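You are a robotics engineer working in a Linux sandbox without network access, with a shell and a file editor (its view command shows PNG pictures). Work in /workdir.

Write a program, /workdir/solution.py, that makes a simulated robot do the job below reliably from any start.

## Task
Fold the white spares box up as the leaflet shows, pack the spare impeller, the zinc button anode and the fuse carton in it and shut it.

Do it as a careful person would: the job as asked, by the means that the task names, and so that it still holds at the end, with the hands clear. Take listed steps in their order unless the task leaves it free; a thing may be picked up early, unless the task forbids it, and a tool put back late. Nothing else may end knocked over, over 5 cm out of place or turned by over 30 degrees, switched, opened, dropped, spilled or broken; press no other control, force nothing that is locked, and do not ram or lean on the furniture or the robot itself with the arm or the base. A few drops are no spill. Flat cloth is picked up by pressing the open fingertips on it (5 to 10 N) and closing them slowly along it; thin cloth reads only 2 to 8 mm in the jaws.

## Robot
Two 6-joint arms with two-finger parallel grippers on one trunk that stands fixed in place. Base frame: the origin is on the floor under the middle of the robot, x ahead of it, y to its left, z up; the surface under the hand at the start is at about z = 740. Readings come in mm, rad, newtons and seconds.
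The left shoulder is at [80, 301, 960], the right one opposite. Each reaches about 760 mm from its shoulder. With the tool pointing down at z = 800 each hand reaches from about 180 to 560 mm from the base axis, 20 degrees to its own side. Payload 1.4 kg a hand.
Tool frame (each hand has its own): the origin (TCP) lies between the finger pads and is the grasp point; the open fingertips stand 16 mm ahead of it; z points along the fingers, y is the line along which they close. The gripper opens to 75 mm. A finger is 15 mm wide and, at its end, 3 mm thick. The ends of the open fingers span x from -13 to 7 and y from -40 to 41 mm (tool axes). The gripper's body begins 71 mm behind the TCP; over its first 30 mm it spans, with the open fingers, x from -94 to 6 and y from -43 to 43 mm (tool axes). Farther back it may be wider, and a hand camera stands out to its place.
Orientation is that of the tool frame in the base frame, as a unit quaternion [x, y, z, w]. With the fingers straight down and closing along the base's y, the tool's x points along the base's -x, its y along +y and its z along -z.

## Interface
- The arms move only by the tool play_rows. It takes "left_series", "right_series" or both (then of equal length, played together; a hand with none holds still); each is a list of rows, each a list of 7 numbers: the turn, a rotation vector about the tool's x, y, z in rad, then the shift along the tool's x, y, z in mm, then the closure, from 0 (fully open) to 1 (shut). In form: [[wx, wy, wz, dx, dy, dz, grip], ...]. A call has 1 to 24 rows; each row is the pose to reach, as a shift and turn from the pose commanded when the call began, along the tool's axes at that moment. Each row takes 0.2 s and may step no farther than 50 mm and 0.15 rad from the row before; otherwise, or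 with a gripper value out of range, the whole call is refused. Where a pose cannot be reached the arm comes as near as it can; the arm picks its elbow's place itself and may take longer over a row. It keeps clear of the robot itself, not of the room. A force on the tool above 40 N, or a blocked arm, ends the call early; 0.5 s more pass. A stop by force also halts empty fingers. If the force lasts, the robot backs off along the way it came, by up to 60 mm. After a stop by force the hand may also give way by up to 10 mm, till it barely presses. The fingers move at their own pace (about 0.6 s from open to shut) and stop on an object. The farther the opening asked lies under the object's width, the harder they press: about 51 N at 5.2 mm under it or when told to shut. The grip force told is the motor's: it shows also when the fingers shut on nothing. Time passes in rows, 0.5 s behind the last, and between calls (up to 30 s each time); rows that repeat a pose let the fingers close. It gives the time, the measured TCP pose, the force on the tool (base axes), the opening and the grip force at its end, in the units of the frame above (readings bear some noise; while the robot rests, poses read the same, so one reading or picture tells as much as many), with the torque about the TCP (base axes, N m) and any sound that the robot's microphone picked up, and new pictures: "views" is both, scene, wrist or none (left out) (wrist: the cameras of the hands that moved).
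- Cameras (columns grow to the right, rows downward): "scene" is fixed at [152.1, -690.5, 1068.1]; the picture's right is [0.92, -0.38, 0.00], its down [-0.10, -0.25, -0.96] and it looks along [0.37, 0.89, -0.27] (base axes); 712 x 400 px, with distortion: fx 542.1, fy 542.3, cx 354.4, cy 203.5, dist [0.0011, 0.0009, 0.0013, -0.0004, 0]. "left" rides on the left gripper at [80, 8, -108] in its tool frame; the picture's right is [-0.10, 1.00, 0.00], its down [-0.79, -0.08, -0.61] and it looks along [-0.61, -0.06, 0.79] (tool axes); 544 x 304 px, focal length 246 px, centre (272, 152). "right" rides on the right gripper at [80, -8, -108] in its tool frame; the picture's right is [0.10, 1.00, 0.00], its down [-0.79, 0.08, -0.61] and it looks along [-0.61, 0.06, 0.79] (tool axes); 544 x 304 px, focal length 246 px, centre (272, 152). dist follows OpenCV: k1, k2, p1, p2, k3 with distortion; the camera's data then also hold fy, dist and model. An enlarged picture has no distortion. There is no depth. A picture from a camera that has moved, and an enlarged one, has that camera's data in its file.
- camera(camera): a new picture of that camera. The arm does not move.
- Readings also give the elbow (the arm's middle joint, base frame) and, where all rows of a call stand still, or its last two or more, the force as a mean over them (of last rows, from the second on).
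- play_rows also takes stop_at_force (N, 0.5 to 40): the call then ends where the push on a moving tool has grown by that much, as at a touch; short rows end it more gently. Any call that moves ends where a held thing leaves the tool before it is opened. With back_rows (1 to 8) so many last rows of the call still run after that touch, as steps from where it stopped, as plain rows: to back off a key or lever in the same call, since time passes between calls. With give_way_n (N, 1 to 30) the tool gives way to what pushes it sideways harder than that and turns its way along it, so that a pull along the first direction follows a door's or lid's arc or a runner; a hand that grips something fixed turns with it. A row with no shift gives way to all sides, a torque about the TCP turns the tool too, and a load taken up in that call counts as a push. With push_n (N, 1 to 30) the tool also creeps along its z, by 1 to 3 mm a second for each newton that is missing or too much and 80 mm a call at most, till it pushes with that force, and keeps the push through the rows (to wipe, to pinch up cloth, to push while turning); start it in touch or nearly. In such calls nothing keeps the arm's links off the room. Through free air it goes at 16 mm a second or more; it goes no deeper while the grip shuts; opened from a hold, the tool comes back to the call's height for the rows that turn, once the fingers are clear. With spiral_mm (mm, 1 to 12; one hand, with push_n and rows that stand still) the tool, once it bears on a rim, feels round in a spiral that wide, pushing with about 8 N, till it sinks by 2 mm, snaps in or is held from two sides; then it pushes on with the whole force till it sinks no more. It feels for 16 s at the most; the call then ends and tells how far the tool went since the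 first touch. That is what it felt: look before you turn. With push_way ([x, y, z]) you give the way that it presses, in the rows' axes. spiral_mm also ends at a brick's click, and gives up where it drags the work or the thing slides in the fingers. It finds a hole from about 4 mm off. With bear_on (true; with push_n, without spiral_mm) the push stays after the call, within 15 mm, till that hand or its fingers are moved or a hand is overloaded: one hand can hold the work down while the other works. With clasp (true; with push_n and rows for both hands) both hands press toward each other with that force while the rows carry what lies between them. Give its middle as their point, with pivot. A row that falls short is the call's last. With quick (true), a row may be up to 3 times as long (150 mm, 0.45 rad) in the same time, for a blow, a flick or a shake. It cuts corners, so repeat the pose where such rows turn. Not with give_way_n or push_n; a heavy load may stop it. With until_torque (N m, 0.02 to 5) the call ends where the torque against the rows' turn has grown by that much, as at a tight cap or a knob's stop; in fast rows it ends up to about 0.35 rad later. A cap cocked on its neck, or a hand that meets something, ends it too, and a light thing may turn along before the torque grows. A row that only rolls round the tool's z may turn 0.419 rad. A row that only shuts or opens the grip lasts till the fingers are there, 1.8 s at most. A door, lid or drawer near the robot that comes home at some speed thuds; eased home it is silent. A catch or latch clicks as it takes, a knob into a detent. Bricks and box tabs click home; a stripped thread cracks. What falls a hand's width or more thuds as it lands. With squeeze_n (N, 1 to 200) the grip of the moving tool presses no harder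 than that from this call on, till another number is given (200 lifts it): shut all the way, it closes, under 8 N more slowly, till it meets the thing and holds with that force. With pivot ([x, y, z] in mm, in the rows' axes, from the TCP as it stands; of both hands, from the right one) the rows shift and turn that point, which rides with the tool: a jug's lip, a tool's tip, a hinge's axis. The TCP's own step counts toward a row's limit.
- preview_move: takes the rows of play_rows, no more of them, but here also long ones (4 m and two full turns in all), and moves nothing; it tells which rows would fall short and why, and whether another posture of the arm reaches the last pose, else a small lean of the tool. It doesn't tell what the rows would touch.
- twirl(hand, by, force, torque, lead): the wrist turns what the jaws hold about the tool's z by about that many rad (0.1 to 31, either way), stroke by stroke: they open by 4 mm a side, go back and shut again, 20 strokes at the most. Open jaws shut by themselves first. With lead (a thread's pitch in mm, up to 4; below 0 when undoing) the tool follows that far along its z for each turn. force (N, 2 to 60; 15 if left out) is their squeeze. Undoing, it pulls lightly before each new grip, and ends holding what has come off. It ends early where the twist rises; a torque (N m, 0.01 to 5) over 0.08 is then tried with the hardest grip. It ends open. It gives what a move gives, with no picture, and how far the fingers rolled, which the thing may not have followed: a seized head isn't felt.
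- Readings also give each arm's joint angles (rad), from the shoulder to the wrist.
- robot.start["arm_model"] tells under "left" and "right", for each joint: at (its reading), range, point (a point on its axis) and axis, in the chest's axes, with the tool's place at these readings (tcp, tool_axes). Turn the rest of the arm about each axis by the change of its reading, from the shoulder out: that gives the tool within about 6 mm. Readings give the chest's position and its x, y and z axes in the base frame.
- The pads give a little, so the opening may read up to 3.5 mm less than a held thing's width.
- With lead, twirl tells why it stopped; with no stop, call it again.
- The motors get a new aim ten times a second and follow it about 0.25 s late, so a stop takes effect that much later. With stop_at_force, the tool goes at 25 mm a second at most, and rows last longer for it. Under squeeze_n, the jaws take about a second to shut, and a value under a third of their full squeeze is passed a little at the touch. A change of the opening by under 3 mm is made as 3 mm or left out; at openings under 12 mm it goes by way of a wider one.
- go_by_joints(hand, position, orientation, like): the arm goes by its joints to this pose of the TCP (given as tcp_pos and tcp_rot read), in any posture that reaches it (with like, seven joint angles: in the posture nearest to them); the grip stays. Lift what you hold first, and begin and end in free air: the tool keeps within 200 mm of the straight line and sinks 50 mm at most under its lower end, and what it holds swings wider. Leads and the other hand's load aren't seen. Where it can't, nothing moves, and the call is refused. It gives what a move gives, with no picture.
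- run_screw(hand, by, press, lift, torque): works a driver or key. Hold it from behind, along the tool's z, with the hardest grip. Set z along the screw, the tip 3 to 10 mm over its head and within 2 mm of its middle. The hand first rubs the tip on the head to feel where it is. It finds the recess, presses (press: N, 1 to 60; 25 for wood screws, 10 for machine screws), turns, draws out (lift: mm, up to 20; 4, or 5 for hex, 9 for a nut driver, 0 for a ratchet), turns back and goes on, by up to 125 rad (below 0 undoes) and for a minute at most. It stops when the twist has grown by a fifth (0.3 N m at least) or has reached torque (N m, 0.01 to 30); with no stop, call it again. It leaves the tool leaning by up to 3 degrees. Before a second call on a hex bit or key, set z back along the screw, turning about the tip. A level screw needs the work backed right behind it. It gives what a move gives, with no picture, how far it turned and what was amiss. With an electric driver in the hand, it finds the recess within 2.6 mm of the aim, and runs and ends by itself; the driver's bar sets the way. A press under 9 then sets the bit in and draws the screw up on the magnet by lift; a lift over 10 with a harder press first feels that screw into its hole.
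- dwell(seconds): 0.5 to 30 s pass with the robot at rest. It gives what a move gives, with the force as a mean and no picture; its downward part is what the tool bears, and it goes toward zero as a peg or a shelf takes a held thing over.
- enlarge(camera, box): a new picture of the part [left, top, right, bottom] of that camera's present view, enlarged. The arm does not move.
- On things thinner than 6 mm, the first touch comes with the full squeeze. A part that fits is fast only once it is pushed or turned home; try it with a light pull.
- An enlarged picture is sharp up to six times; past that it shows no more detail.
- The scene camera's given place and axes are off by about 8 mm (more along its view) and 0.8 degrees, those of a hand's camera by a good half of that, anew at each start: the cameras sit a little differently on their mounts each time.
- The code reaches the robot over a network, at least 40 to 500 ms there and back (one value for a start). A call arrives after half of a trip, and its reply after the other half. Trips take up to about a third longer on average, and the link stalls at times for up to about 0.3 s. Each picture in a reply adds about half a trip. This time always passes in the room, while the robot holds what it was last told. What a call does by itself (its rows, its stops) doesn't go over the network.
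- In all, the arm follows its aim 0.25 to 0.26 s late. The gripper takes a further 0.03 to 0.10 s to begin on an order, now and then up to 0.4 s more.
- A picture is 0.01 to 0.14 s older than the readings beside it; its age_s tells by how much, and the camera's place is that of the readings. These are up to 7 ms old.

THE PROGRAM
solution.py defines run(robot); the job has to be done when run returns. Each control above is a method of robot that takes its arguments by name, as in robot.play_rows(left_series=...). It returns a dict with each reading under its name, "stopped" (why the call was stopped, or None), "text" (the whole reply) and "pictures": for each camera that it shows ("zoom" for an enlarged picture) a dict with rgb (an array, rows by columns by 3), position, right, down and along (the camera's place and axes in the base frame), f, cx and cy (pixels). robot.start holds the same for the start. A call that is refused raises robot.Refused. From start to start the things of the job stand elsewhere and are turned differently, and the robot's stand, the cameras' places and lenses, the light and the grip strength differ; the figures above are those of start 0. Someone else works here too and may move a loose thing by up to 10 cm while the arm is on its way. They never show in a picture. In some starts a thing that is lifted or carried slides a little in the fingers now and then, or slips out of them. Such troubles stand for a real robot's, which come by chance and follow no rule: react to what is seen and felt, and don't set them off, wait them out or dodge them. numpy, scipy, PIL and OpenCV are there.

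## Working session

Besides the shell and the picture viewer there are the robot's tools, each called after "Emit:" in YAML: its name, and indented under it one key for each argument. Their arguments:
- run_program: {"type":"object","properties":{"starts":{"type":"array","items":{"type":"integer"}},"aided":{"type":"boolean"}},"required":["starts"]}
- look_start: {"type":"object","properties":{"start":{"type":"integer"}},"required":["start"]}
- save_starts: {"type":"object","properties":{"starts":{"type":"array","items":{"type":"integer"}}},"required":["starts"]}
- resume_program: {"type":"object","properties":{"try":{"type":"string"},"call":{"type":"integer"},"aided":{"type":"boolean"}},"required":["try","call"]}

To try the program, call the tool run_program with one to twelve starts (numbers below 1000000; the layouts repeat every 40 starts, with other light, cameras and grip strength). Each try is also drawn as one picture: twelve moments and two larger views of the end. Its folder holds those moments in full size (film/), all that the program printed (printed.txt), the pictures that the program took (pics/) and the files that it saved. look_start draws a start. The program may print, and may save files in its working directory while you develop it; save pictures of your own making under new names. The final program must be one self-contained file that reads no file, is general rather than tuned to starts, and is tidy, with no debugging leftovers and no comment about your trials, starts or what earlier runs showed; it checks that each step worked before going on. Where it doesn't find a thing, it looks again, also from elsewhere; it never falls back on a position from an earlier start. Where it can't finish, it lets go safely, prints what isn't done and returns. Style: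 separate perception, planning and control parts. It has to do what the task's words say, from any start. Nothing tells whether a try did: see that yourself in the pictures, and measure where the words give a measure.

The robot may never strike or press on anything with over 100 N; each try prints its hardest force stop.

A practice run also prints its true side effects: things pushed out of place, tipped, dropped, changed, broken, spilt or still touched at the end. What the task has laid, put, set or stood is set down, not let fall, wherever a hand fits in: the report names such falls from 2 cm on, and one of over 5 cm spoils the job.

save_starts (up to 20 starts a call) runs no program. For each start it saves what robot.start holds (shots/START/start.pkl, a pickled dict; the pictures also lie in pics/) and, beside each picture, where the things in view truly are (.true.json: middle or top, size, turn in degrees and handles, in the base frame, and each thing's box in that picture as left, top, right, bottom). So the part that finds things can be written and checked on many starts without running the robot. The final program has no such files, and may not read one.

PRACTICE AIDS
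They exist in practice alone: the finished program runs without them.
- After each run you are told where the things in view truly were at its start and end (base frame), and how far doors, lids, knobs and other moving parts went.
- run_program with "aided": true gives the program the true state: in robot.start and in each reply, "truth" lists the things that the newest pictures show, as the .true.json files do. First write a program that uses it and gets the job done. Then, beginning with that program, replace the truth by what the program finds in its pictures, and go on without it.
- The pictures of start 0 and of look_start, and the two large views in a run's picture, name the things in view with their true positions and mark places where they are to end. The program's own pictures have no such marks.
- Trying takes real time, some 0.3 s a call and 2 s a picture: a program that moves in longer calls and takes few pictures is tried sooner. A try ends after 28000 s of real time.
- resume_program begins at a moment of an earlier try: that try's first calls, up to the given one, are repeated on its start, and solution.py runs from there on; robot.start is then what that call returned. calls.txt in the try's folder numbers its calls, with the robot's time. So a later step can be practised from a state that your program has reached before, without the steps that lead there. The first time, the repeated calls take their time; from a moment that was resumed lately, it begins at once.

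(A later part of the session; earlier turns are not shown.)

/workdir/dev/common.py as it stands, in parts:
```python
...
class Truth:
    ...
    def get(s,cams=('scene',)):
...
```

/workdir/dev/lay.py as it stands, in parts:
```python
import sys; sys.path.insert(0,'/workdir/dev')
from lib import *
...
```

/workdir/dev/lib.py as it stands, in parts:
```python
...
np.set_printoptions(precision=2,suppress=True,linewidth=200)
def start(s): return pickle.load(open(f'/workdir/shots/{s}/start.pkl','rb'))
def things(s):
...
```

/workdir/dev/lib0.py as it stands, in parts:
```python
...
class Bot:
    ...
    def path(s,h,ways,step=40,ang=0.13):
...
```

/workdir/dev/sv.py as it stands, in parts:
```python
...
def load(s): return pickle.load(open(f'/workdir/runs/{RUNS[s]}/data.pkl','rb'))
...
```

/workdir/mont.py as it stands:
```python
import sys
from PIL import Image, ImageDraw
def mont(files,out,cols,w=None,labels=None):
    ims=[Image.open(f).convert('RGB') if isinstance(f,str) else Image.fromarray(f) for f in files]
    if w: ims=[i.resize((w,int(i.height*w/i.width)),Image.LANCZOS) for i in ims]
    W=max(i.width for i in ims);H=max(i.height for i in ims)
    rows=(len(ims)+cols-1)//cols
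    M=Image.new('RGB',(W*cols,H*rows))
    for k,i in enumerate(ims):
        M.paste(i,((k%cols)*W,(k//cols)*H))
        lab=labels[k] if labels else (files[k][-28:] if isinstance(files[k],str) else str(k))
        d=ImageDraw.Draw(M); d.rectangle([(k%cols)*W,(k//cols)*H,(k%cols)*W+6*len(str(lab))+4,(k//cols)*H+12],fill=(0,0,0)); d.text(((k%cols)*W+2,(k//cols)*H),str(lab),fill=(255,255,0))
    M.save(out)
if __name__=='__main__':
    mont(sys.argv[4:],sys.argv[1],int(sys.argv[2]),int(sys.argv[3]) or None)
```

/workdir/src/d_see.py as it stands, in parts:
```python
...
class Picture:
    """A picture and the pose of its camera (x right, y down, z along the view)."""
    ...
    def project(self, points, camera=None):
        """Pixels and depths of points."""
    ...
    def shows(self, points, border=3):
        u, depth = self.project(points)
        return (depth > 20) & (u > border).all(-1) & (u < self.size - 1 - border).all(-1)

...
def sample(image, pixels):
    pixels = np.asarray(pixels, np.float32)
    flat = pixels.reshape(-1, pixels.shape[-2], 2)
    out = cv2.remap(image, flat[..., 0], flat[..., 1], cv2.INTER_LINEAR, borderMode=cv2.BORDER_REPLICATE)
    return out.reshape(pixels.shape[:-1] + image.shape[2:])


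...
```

```bash
cd /workdir && for r in 030 035 045 052; do echo "### $r"; cut -c1-190 runs/${r}_start35/printed.txt | head -50; done; sed -n '/^def run/,$p' runs/035_start35/solution.py
```

```text
### 030
ear ('front', -1) calls 120-128 [357 40 179.6 t0] backE+=-13 backE-=-13 frontE+=-3? frontE-=87 side+=88? side-=88
ear ('front', 1) calls 128-136 [357 40 179.6 t0] backE+=-13 backE-=-13 frontE+=87 frontE-=87 side+=88 side-=88?
ear ('back', -1) calls 144-152 [357 40 179.5 t0] backE+=-13? backE-=87 frontE+=87 frontE-=87 side+=88 side-=88
ear ('back', 1) calls 152-160 [356 40 179.3 t0] backE+=87 backE-=87 frontE+=87 frontE-=87 side+=88 side-=88
front () calls 168-176 [357 40 179.2 t0] backE+=87 backE-=87 front=38 frontE+=87 frontE-=87 inner=1 side+=88 side-=88 top=1
DUMP up 176
  (55, 97) l [ 0.2 83.8 87.6] e[0.4 0.6 0.9] F[-0.3 -3.  -4.3] w59.7 [357 40 179.2 t0] f=90 fE+=90 fE-=90 inner=13 top=15
  (42, 86) l [-0.3 69.2 76.6] e[-0.1 -1.8 -1.6] F[-0.2 -1.4 -3.9] w59.9 [357 40 179.2 t0] f=90 fE+=90 fE-=90 inner=13 top=39
  (34, 73) l [-0.3 61.9 65.1] e[-0.1 -1.7 -2.6] F[-0.2 -0.3 -4.8] w59.9 [357 40 179.2 t0] f=90 fE+=90 fE-=90 inner=13 top=60
  (31, 63) l [-0.1 59.2 56. ] e[ 0.1 -0.2 -4.5] F[-0.2  0.6 -4.6] w57.0 [357 40 179.2 t0] f=90 fE+=90 fE-=90 inner=12 top=74
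  (31, 55) l [-0.  58.1 44.7] e[ 0.2 -0.4 -7.9] F[-0.5  0.8 -4.5] w54.0 [357 40 179.2 t0] f=90 fE+=90 fE-=90 inner=12 side-=89 top=90
  (31, 48) l [ 0.3 59.  37.9] e[ 0.5  1.5 -7.8] F[-0.4  0.2 -6.9] w54.0 [357 40 179.2 t0] f=90 fE+=90 fE-=90 inner=13 side+=90 side-=90 top=97
  (33, 40) l [-0.3 58.7 32.8] e[-0.1  1.2 -5. ] F[-0.4  0.3 -7.5] w49.1 [357 40 179.2 t0] f=90 fE+=90 fE-=90 inner=18 side+=90 side-=90 top=98
  (37, 32) l [ 0.2 58.2 26.7] e[ 0.4 -0.3 -3.4] F[ 0.   0.4 -6.4] w43.2 [357 40 179.2 t0] f=90 fE+=90 fE-=90 inner=28 side+=90 side-=90 top=98
  (45, 24) l [ 0.2 62.7 22.5] e[0.4 0.7 0. ] F[-0.1  0.  -5.7] w32.4 [357 40 179.2 t0] f=90 fE+=90 fE-=90 inner=43 side+=90 side-=90 top=98
!! 197 stopped in row 3 (left hand): the held thing left the tool; the commanded pose is now the measured o []
  (55, 20) l [-0.7 66.  21.9] e[0. 0. 0.] F[0. 0. 0.] w22.1 [357 40 179.1 t0] f=90 fE+=90 fE-=90 inner=60 side+=90 side-=90 top=98
  (64, 18) l [-0.2 65.6 23.5] e[-0.  -5.5  5.5] F[ 0.2  1.2 -3.7] w19.7 [357 37 179.1 t1] f=89 fE+=90 fE-=90 inner=65 side+=90 side-=90 top=96
  squeeze l [-0.2 65.6 23.5] e[-0.  -5.5  5.5] F[ 0.2  1.2 -3.7] w19.4 [357 37 179.0 t1] f=89 fE+=90 fE-=90 inner=66 side+=90 side-=90 top=95
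  open l [ 0.8 67.8 20.8] e[ 1.  -3.3  2.8] F[-0.   0.3 -2.1] w27.3 [357 42 179.1 t0] f=89 fE+=90 fE-=90 inner=57 side+=90 side-=90 top=95
over () calls 176-205 [357 42 179.1 t0] backE+=87 backE-=87 front=88 frontE+=90 frontE-=90 inner=55 side+=90 side-=90 top=94
DUMP over 205
### 035
  TEXT 288 heard: click, click
  3 [-3.6 70.3 56.4] F[ 0.4  0.1 -4.7] w0.0 g30 [358 49 t0] 89.5 80.4 98.7
  8 [-4.1 69.8 55.8] F[ 0.4  0.2 -9.4] w0.0 g29 [358 49 t0] 89.6 80.4 98.7
  14 [-4.6 69.9 55.4] F[  0.3   0.2 -15.1] w0.0 g30 [358 49 t0] 89.5 82.0 97.1
  20 [-5. 69. 54.] F[  0.2   0.3 -21. ] w0.0 g30 [358 49 t0] 89.6 86.7 92.5
  26 [-6.2 69.4 52.4] F[ -0.    0.3 -26.2] w0.0 g30 [358 49 t0] 89.6 89.9 89.4
  32 [-8.7 71.6 48.3] F[ -0.6   0.2 -30.2] w0.0 g30 [358 49 t0] 89.6 90.1 89.1
  off [ 0.5 69.6 98.6] F[-0.1 -0.2  0.1] w0.0 g30 [358 49 t0] 89.5 90.2 89.0
  later [ 0.5 69.6 98.6] F[-0.1 -0.2  0.1] w0.0 g30 [358 49 t0] 89.5 90.2 89.0
over () calls 279-303 [358 49 179.4 t0] backE+=87 backE-=87 front=90 frontE+=90? frontE-=90? inner=89 side+=89 side-=89 top=90
DUMP over 303
### 045
  near r[  2. -56.  57.]F[-1.   2.5 -3.8] l[-3. 88. 86.]F[ 0.2 -0.1  0.3] [366 57 180 t0] 90 68 73 88 88
  (67, 90) r[  2. -56.  58.]F[-0.8  2.4 -1.8] l[-5. 71. 72.]F[ 0.2 -1.1  1. ] [366 57 -180 t0] 90 68 96 88 88
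  (67, 104) r[  3. -56.  58.]F[-0.7  2.5 -1.9] l[-4. 63. 69.]F[-0.1 -1.8  1.8] [366 57 -180 t0] 90 68 110 88 88
  (72, 103) r[  2. -56.  52.]F[-0.8  4.1 -4.6] l[-2. 65. 61.]F[-0.  -2.1  2.2] [366 56 -180 t0] 88 76 105 88 88
  (77, 101) r[  2. -57.  46.]F[-0.9  4.3 -5.9] l[ 1. 66. 60.]F[ 0.2 -3.9 -0. ] [366 56 -180 t0] 87 84 103 88 88
  (81, 98) r[  1. -56.  37.]F[-1.4  2.4 -4.7] l[ 3. 61. 61.]F[-0.2 -2.5  0.9] [366 56 180 t0] 88 93 87 88 88
  off r[  1. -56.  37.]F[-1.3  2.1 -4.1] l[-1. 95. 83.]F[-0.7  2.3  5.9] [366 56 180 t0] 88 93 87 88? 88?
  86 r[  2. -56.  33.]F[-1.4  2.6 -6.7] l[-2. 95. 84.]F[-0.5  2.1  5.5] [366 56 180 t0] 88 95 85 88? 88?
  90 r[  2. -56.  32.]F[ -1.2   2.8 -10.4] l[-2. 95. 84.]F[-0.5  2.1  5.5] [366 56 180 t0] 88 94 85? 88? 88?
p3 () calls 473-513 [366 56 179.9 t0] back=88 backE+=90? backE-=90? flap=73? front=90 frontE+=90? frontE-=90? inner=92 lid=94 side+=90 side-=90 top=87 wing+=88? wing-=88?
DUMP p3 513
  pressed r[  2. -55.  32.]F[ -1.2   2.7 -10.5] l[-13.  53.  50.]F[ 0.6 -1.1 -9.8] [366 56 180 t0] 88 94 73? 88? 88?
  L off r[  1. -85.  67.]F[-0.8  1.   1.4] l[-13.  52.  50.]F[ 0.7 -0.9 -9.6] [366 56 180 t0] 88 95 73? 88? 88?
  F off r[  2. -86.  68.]F[-0.8  1.4  0.9] l[ -1.  46. 105.]F[-0.5  0.6  4. ] [366 55 180 tNone] 88 95 73? 88 88
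  later r[  2. -86.  68.]F[-0.8  1.4  0.9] l[ -1.  46. 105.]F[-0.5  0.6  4. ] [366 56 180 tNone] 88 95 73? 88 88
p4 () calls 513-531 [366 56 179.9 tNone] back=88 backE+=90? backE-=90? flap=73? front=90 frontE+=90? frontE-=90? inner=92 lid=95 side+=90 side-=90 top=87 wing+=88? wing-=88
DUMP p4 531
### 052
  50 [ 1.5 66.1 10.3] F[ 0.2 -0.5 -0.7] w27.3 g2 [357 42 t0] 89.0 96.4 62.0
  squeeze [ 2.5 73.5 12.3] F[ 0.2 -0.3 -2.3] w8.4 g51 [357 42 t0] 90.0 69.6 110.5
  open [ 2.  74.7 10.8] F[-0.  -0.1 -0.6] w18.4 g0 [357 42 t0] 89.6 69.8 106.1
  TEXT 216 stopped in row 3 (left hand): the held thing left the tool; the commanded pose is now the measured one
!! 216 stopped in row 3 (left hand): the held thing left the tool; the commanded pose is now the measured o
  10 [ 1.1 72.2 10.5] F[-0.6 -0.4 -0.7] w8.6 g39 [357 42 t0] 89.8 76.3 104.0
  wait [ 1.1 72.2 10.5] F[-0.6 -0.4 -0.7] w8.6 g39 [357 42 t0] 89.8 76.3 104.0
  open [ 1.1 72.1 10.5] F[-0.5 -0.4 -0.7] w18.6 g0 [357 42 t0] 89.6 76.6 102.4
  9 [ 0.4 72.4  9. ] F[-0.3 -0.5 -0.7] w8.9 g25 [357 42 t0] 89.9 79.7 100.7
  TEXT 225 heard: click, click
  wait [ 0.4 72.4  9. ] F[-0.3 -0.5 -0.7] w9.2 g5 [357 42 t0] 89.6 80.4 100.0
  open [ 0.4 72.4  9. ] F[-0.3 -0.5 -0.7] w18.4 g0 [357 42 t0] 89.5 80.2 98.9
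  8.2 [-0.8 72.7  8.1] F[-0.2 -0.4 -0.2] w8.9 g29 [357 42 t0] 89.7 80.5 99.9
  wait [-0.1 72.3  8.4] F[-0.3 -0.4 -0.5] w8.9 g28 [357 42 t0] 89.7 80.5 99.9
  open [-0.8 72.7  8.1] F[-0.2 -0.4 -0.2] w17.8 g0 [357 42 t0] 89.5 80.2 98.9
  7.5 [-0.5 73.2  8.1] F[-0.2 -0.4 -0.3] w8.6 g32 [357 42 t0] 89.6 80.7 99.8
  wait [-0.5 73.2  8.1] F[-0.2 -0.4 -0.3] w8.6 g32 [357 42 t0] 89.6 80.7 99.8
  open [-0.5 73.2  8.1] F[-0.2 -0.4 -0.3] w17.8 g0 [357 42 t0] 89.5 80.4 98.8
  6.8 [-1.  72.4  8.1] F[-0.2 -0.4 -0.1] w8.6 g32 [357 42 t0] 89.6 80.9 99.5
  wait [-1.  72.4  8.1] F[-0.2 -0.4 -0.1] w8.6 g32 [357 42 t0] 89.7 80.9 99.5
  open [-0.6 71.8  8. ] F[-0.2 -0.2 -0.1] w17.8 g0 [357 42 t0] 89.5 80.6 98.5
  6 [-0.4 72.4  8. ] F[-0.3 -0.3 -0.1] w8.6 g34 [357 42 t0] 89.7 81.0 99.4
  wait [-0.4 72.4  8. ] F[-0.3 -0.3 -0.1] w8.6 g34 [357 42 t0] 89.7 81.0 99.4
  open [-1.1 72.1  8.1] F[-0.1 -0.2 -0.2] w17.8 g0 [357 42 t0] 89.5 80.7 98.4
def run(robot):
    j=resume(robot,'/workdir/runs/034_start35/over.pkl'); F,L=j.front_hand,j.lid_hand; a=j.arms
    j.touching=('inner','front','top'); N=('front','top','inner')
    def over():
        a.move({F:[shifted(a.goal(F),60*Z)]},10)
        j.let_go_floor(L); j.park(L)
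        T=placed(j.tilt(j.v),TIP,j.spot(0,70,57))
        j.reach(F,shifted(T,10*Z),SHUT)
        for f in(3,8,14,20,26,32):
            a.move({F:[Aim(T,-f*Z)]*3},5); fine(j,f,F,N)
        a.move({F:[T,shifted(T,40*Z)]}); fine(j,'off',F,N)
        robot.dwell(seconds=20); fine(j,'later',F,N)
    step(j,'over',over,save='over')
```

View /workdir/start0/pics/000_scene.png

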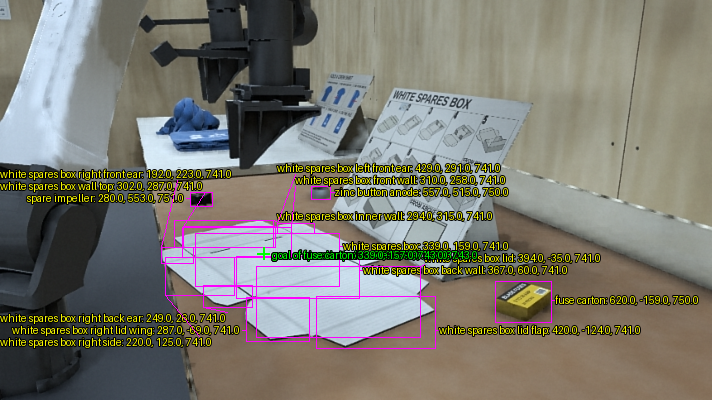

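```bash
cd /workdir && sed -n '/^def run/,$p' runs/029_start35/solution.py; sed -n '/^def run/,$p' runs/034_start35/solution.py;  sed -n '/^def run/,$p' runs/020_start35/solution.py; sed -n '/^def run/,$p' runs/040_start35/solution.py; ls runs/045_start35/pics | tail -12; ls runs/045_start35
```

```text
def run(robot):
    j=resume(robot,'/workdir/runs/025_start35/sides.pkl'); F,L=j.front_hand,j.lid_hand; a=j.arms
    j.let_go_floor(L)
    step(j,'hold',j.hold_floor,L,55,41,22)
    step(j,'press',j.press_side,j.far)
    step(j,'press',j.press_side,-j.far,save='sides')
def run(robot):
    j=resume(robot,'/workdir/runs/033_start35/over.pkl'); F,L=j.front_hand,j.lid_hand; a=j.arms
    j.touching=('inner','front','top'); N=('front','top','inner')
    def over():
        j.park(F); j.hold_floor(L,30,41,25)
        S=lambda vi,z,vo=78,push=NO_PUSH:Aim(placed(j.tilt(-j.u),TIP,j.spot(0,(vi+vo)/2,z)),push,closure(vo-vi))
        j.reach(F,S(60,12,92).T,closure(32))
        for f in(2,5,8,11,14,17):
            a.move({F:[S(68,12,100,f*j.v)]*3},5); fine(j,f,F,N)
        a.move({F:[S(68,6,100,15*j.v)]*3},5); fine(j,'down',F,N)
        a.move({F:[S(68,6,100),S(58,8,90)]},5); fine(j,'off',F,N)
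    step(j,'over',over,save='over')
def run(robot):
    j=resume(robot,'/workdir/runs/007_start35/cal.pkl'); F,L=j.front_hand,j.lid_hand
    step(j,'hold',j.hold_floor,L,50)
    step(j,'side',j.raise_side,j.far)
    step(j,'side',j.raise_side,-j.far,save='sides')
    j.let_go_floor(L)
    step(j,'hold',j.hold_floor,L,105)
    step(j,'ear',j.fold_ear,'front',j.far)
    step(j,'ear',j.fold_ear,'front',-j.far,save='fears')
    j.let_go_floor(L); j.park(L)
    step(j,'hold',j.hold_floor,F,115)
    step(j,'ear',j.fold_ear,'back',j.far)
    step(j,'ear',j.fold_ear,'back',-j.far,save='ears')
def run(robot):
    j=resume(robot,'/workdir/runs/039_start35/lid.pkl'); F,L=j.front_hand,j.lid_hand; a=j.arms
    j.touching=('front','top','inner'); j.angles['back']=39
    step(j,'move',lambda:j.move_tray(on_table(395,110,180)))
    step(j,'wing',j.fold_wing,-j.far,save='wing1')
    step(j,'move',lambda:j.move_tray(on_table(365,110,166)))
    step(j,'wing',j.fold_wing,j.far,save='wings')
595_left.json
595_left.png
596_right.json
596_right.png
598_scene.json
598_scene.png
599_left.json
599_left.png
600_right.json
600_right.png
601_scene.json
601_scene.png
calls.txt
film
film.png
p3.pkl
p4.pkl
pics
printed.txt
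solution.py
```

```bash
cd /workdir && sed -n '/^def run/,$p' runs/025_start35/solution.py | head -30; python3 mont.py /tmp/m.png 3 544 runs/045_start35/pics/599_left.png runs/045_start35/pics/600_right.png runs/045_start35/pics/601_scene.png $(ls runs/041_start35/pics/*.png | tail -3)
```

```text
def run(robot):
    j=resume(robot,'/workdir/runs/007_start35/cal.pkl'); F,L=j.front_hand,j.lid_hand
    step(j,'hold',j.hold_floor,L,35,35,22)
    step(j,'side',j.raise_side,j.far)
    step(j,'side',j.raise_side,-j.far,save='sides')
    j.let_go_floor(L)
    step(j,"hold",j.hold_floor,L,115)
    step(j,'ear',j.fold_ear,'front',j.far)
    step(j,'ear',j.fold_ear,'front',-j.far,save='fears')
    j.let_go_floor(L); j.park(L)
    step(j,'hold',j.hold_floor,F,115)
    step(j,'ear',j.fold_ear,'back',j.far)
    step(j,'ear',j.fold_ear,'back',-j.far,save='ears')
    j.let_go_floor(F); j.park(F)
    step(j,'hold',j.hold_floor,L,58,41)
    front(j)
```

View /tmp/m.png

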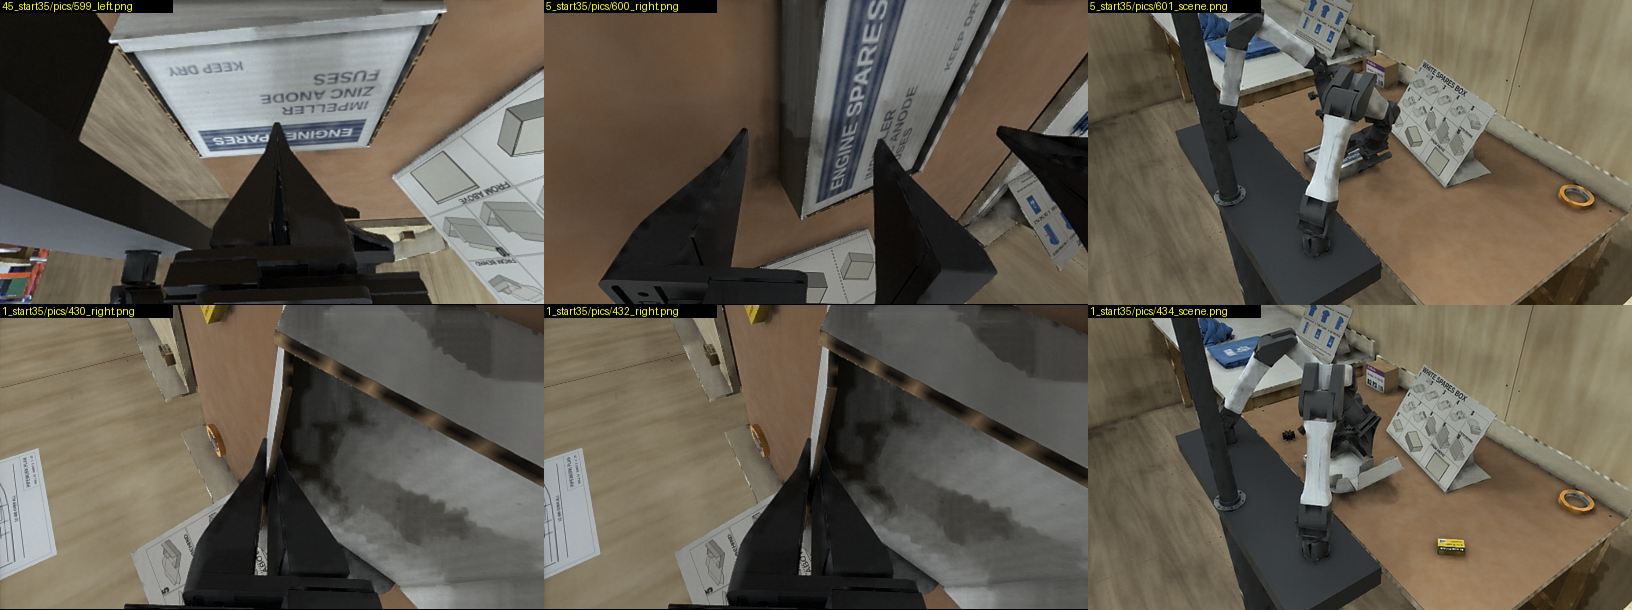

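```bash
cd /workdir && cat > /tmp/q.py <<'E'
import json,glob,pickle,numpy as np
L=pickle.load(open('layouts.pkl','rb'))
print(type(L), list(L[0].keys()) if isinstance(L[0],dict) else L[0])
for s in range(40):
    T={}
    for f in glob.glob(f'shots/{s}/pics/*.true.json'):
        for t in json.load(open(f))['things']: T[t['name']]=t
    b=T.get('white spares box',{})
    o=[(k[:14],[int(v) for v in (t.get('centre') or t.get('top'))[:2]]) for k,t in T.items() if not k.startswith('white spares box') and not k.startswith('goal') and (t.get('centre') or t.get('top') or [0,0,0])[2]>730 and abs((t.get('centre') or t.get('top'))[1])<700 and (t.get('centre') or t.get('top'))[0]<800]
    print(s,[int(v) for v in b.get('centre',[0,0])[:2]],b.get('yaw'),' '.join(f"{k}{v}".replace(' ','') for k,v in o))
E
python3 /tmp/q.py
```

```text
<class 'dict'> ['B', 'L', 'o', 'items']
0 [339, 159] -164.0 spareimpeller[280,553] zincbuttonan[557,515] fusecarton[620,-159]
1 [437, 131] 159.0 spareimpeller[671,283] zincbuttonan[447,436] fusecarton[308,-288]
2 [411, 135] -180.0 spareimpeller[514,459] zincbuttonan[379,529] fusecarton[383,-322]
3 [453, 16] 28.0 spareimpeller[489,472] zincbuttonan[648,288] fusecarton[576,-324]
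4 [430, 92] 176.0 spareimpeller[457,414] zincbuttonan[607,432] fusecarton[347,-310]
5 [418, 140] 166.0 spareimpeller[384,403] zincbuttonan[517,379] fusecarton[569,-293]
6 [348, 54] 141.0 spareimpeller[265,420] zincbuttonan[521,269] fusecarton[259,-348]
7 [331, 147] 172.0 spareimpeller[236,454] zincbuttonan[420,381] fusecarton[283,-278]
8 [462, -68] 49.0 spareimpeller[495,400] zincbuttonan[499,273] fusecarton[568,-474]
9 [391, 144] 19.0 spareimpeller[457,510] zincbuttonan[359,543] fusecarton[440,-245]
10 [376, -18] 158.0 spareimpeller[306,328] zincbuttonan[419,272] fusecarton[377,-424]
11 [363, 138] 170.0 spareimpeller[519,429] zincbuttonan[410,358] fusecarton[384,-401]
12 [394, 52] 178.0 spareimpeller[368,318] zincbuttonan[454,359] fusecarton[525,-412]
13 [478, 161] -152.0 spareimpeller[532,413] zincbuttonan[629,386] fusecarton[466,-264]
14 [296, 214] 172.0 spareimpeller[250,466] zincbuttonan[430,540] fusecarton[349,-258]
15 [313, 9] -2.0 spareimpeller[251,411] zincbuttonan[447,291] fusecarton[347,-368]
16 [413, 152] -32.0 spareimpeller[325,523] zincbuttonan[309,388] fusecarton[310,-167]
17 [470, -36] 10.0 spareimpeller[540,396] zincbuttonan[323,343] fusecarton[426,-374]
18 [362, 74] -154.0 spareimpeller[548,431] zincbuttonan[349,401] fusecarton[312,-291]
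19 [328, 103] 168.0 spareimpeller[658,338] zincbuttonan[344,357] fusecarton[332,-306]
20 [339, 166] 178.0 spareimpeller[489,546] zincbuttonan[224,421] fusecarton[431,-268]
21 [504, 66] 32.0 spareimpeller[639,418] zincbuttonan[415,491] fusecarton[616,-345]
22 [470, -96] -12.0 spareimpeller[378,263] zincbuttonan[573,279] fusecarton[457,-420]
23 [527, 37] 157.0 spareimpeller[525,357] zincbuttonan[721,238] fusecarton[510,-398]
24 [506, 249] 159.0 spareimpeller[529,576] zincbuttonan[667,449] fusecarton[597,-87]
25 [406, 219] -169.0 spareimpeller[317,478] zincbuttonan[456,499] fusecarton[408,-232]
26 [457, 136] -156.0 spareimpeller[646,432] zincbuttonan[412,430] fusecarton[348,-158]
27 [395, 159] 172.0 spareimpeller[533,408] zincbuttonan[434,401] fusecarton[305,-253]
28 [290, 12] -158.0 spareimpeller[341,291] fusecarton[307,-373]
29 [294, -216] -55.0 spareimpeller[310,36] zincbuttonan[572,-13]
30 [421, 84] -165.0 spareimpeller[551,377] zincbuttonan[309,287] fusecarton[573,-365]
31 [327, 205] 166.0 spareimpeller[289,479] zincbuttonan[372,413] fusecarton[383,-241]
32 [339, 78] -146.0 spareimpeller[330,428] zincbuttonan[533,167] fusecarton[398,-443]
33 [422, 195] 176.0 spareimpeller[339,499] zincbuttonan[663,465] fusecarton[398,-371]
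34 [480, 103] 157.0 spareimpeller[503,462] zincbuttonan[541,367] fusecarton[597,-127]
35 [354, 55] -178.0 spareimpeller[314,360] zincbuttonan[408,293] fusecarton[422,-425]
36 [462, -2] 49.0 spareimpeller[576,391] zincbuttonan[364,328] fusecarton[590,-257]
37 [454, -30] -143.0 spareimpeller[611,333] zincbuttonan[618,234] fusecarton[448,-363]
38 [479, 147] -166.0 spareimpeller[325,467] zincbuttonan[538,502] fusecarton[466,-329]
39 [453, 8] 154.0 spareimpeller[296,331] zincbuttonan[295,214] fusecarton[413,-381]
```

```bash
cd /workdir && cat dev/lib.py | head -20; cat > /tmp/q.py <<'E'
import sys; sys.path.insert(0,'/workdir/dev')
import glob,pickle,numpy as np,cv2
G={}; exec(''.join(open(f).read()+'\n' for f in sorted(glob.glob('src/[a-e]_*.py'))),G); globals().update(G)
cells=[]
for s in range(40):
    st=pickle.load(open(f'shots/{s}/start.pkl','rb')); p=Picture(st['pictures']['scene'],'scene')
    ys,xs=np.meshgrid(np.linspace(800,-800,400),np.linspace(900,100,200))
    P=np.stack([xs,ys,np.full_like(xs,740)],-1); im=sample(p.rgb,p.project(P)[0])*p.shows(P)[...,None]
    im=np.ascontiguousarray(im.astype(np.uint8)); f=lambda x,y:(int((800-y)/4),int((900-x)/4))
    cv2.rectangle(im,f(540,270),f(230,-330),(0,255,0),1); cv2.putText(im,str(s),(3,14),0,.5,(255,255,0),1)
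    cells.append(im)
cv2.imwrite('/tmp/m.png',np.vstack([np.hstack(cells[i:i+5]) for i in range(0,40,5)])[...,::-1])
E
python3 /tmp/q.py
```

```text
import sys,pickle,json,glob,os,numpy as np,cv2
_G={'__name__':'sol'}; exec(compile(''.join(open(f).read() for f in sorted(glob.glob('/workdir/src/[a-z]_*.py'))),'src','exec'),_G); globals().update({k:v for k,v in _G.items() if not k.startswith('__')})
np.set_printoptions(precision=2,suppress=True,linewidth=200)
def start(s): return pickle.load(open(f'/workdir/shots/{s}/start.pkl','rb'))
def things(s):
    T={}
    for f in glob.glob(f'/workdir/shots/{s}/pics/*.true.json'):
        for t in json.load(open(f))['things']: T[t['name'].replace('white spares box','').strip()]=t
    return T
def loadpic(f):
    c=json.load(open(f.replace('.png','.json'))); c['rgb']=cv2.imread(f)[:,:,::-1]; return Picture(c,os.path.basename(f)[4:-4])
```

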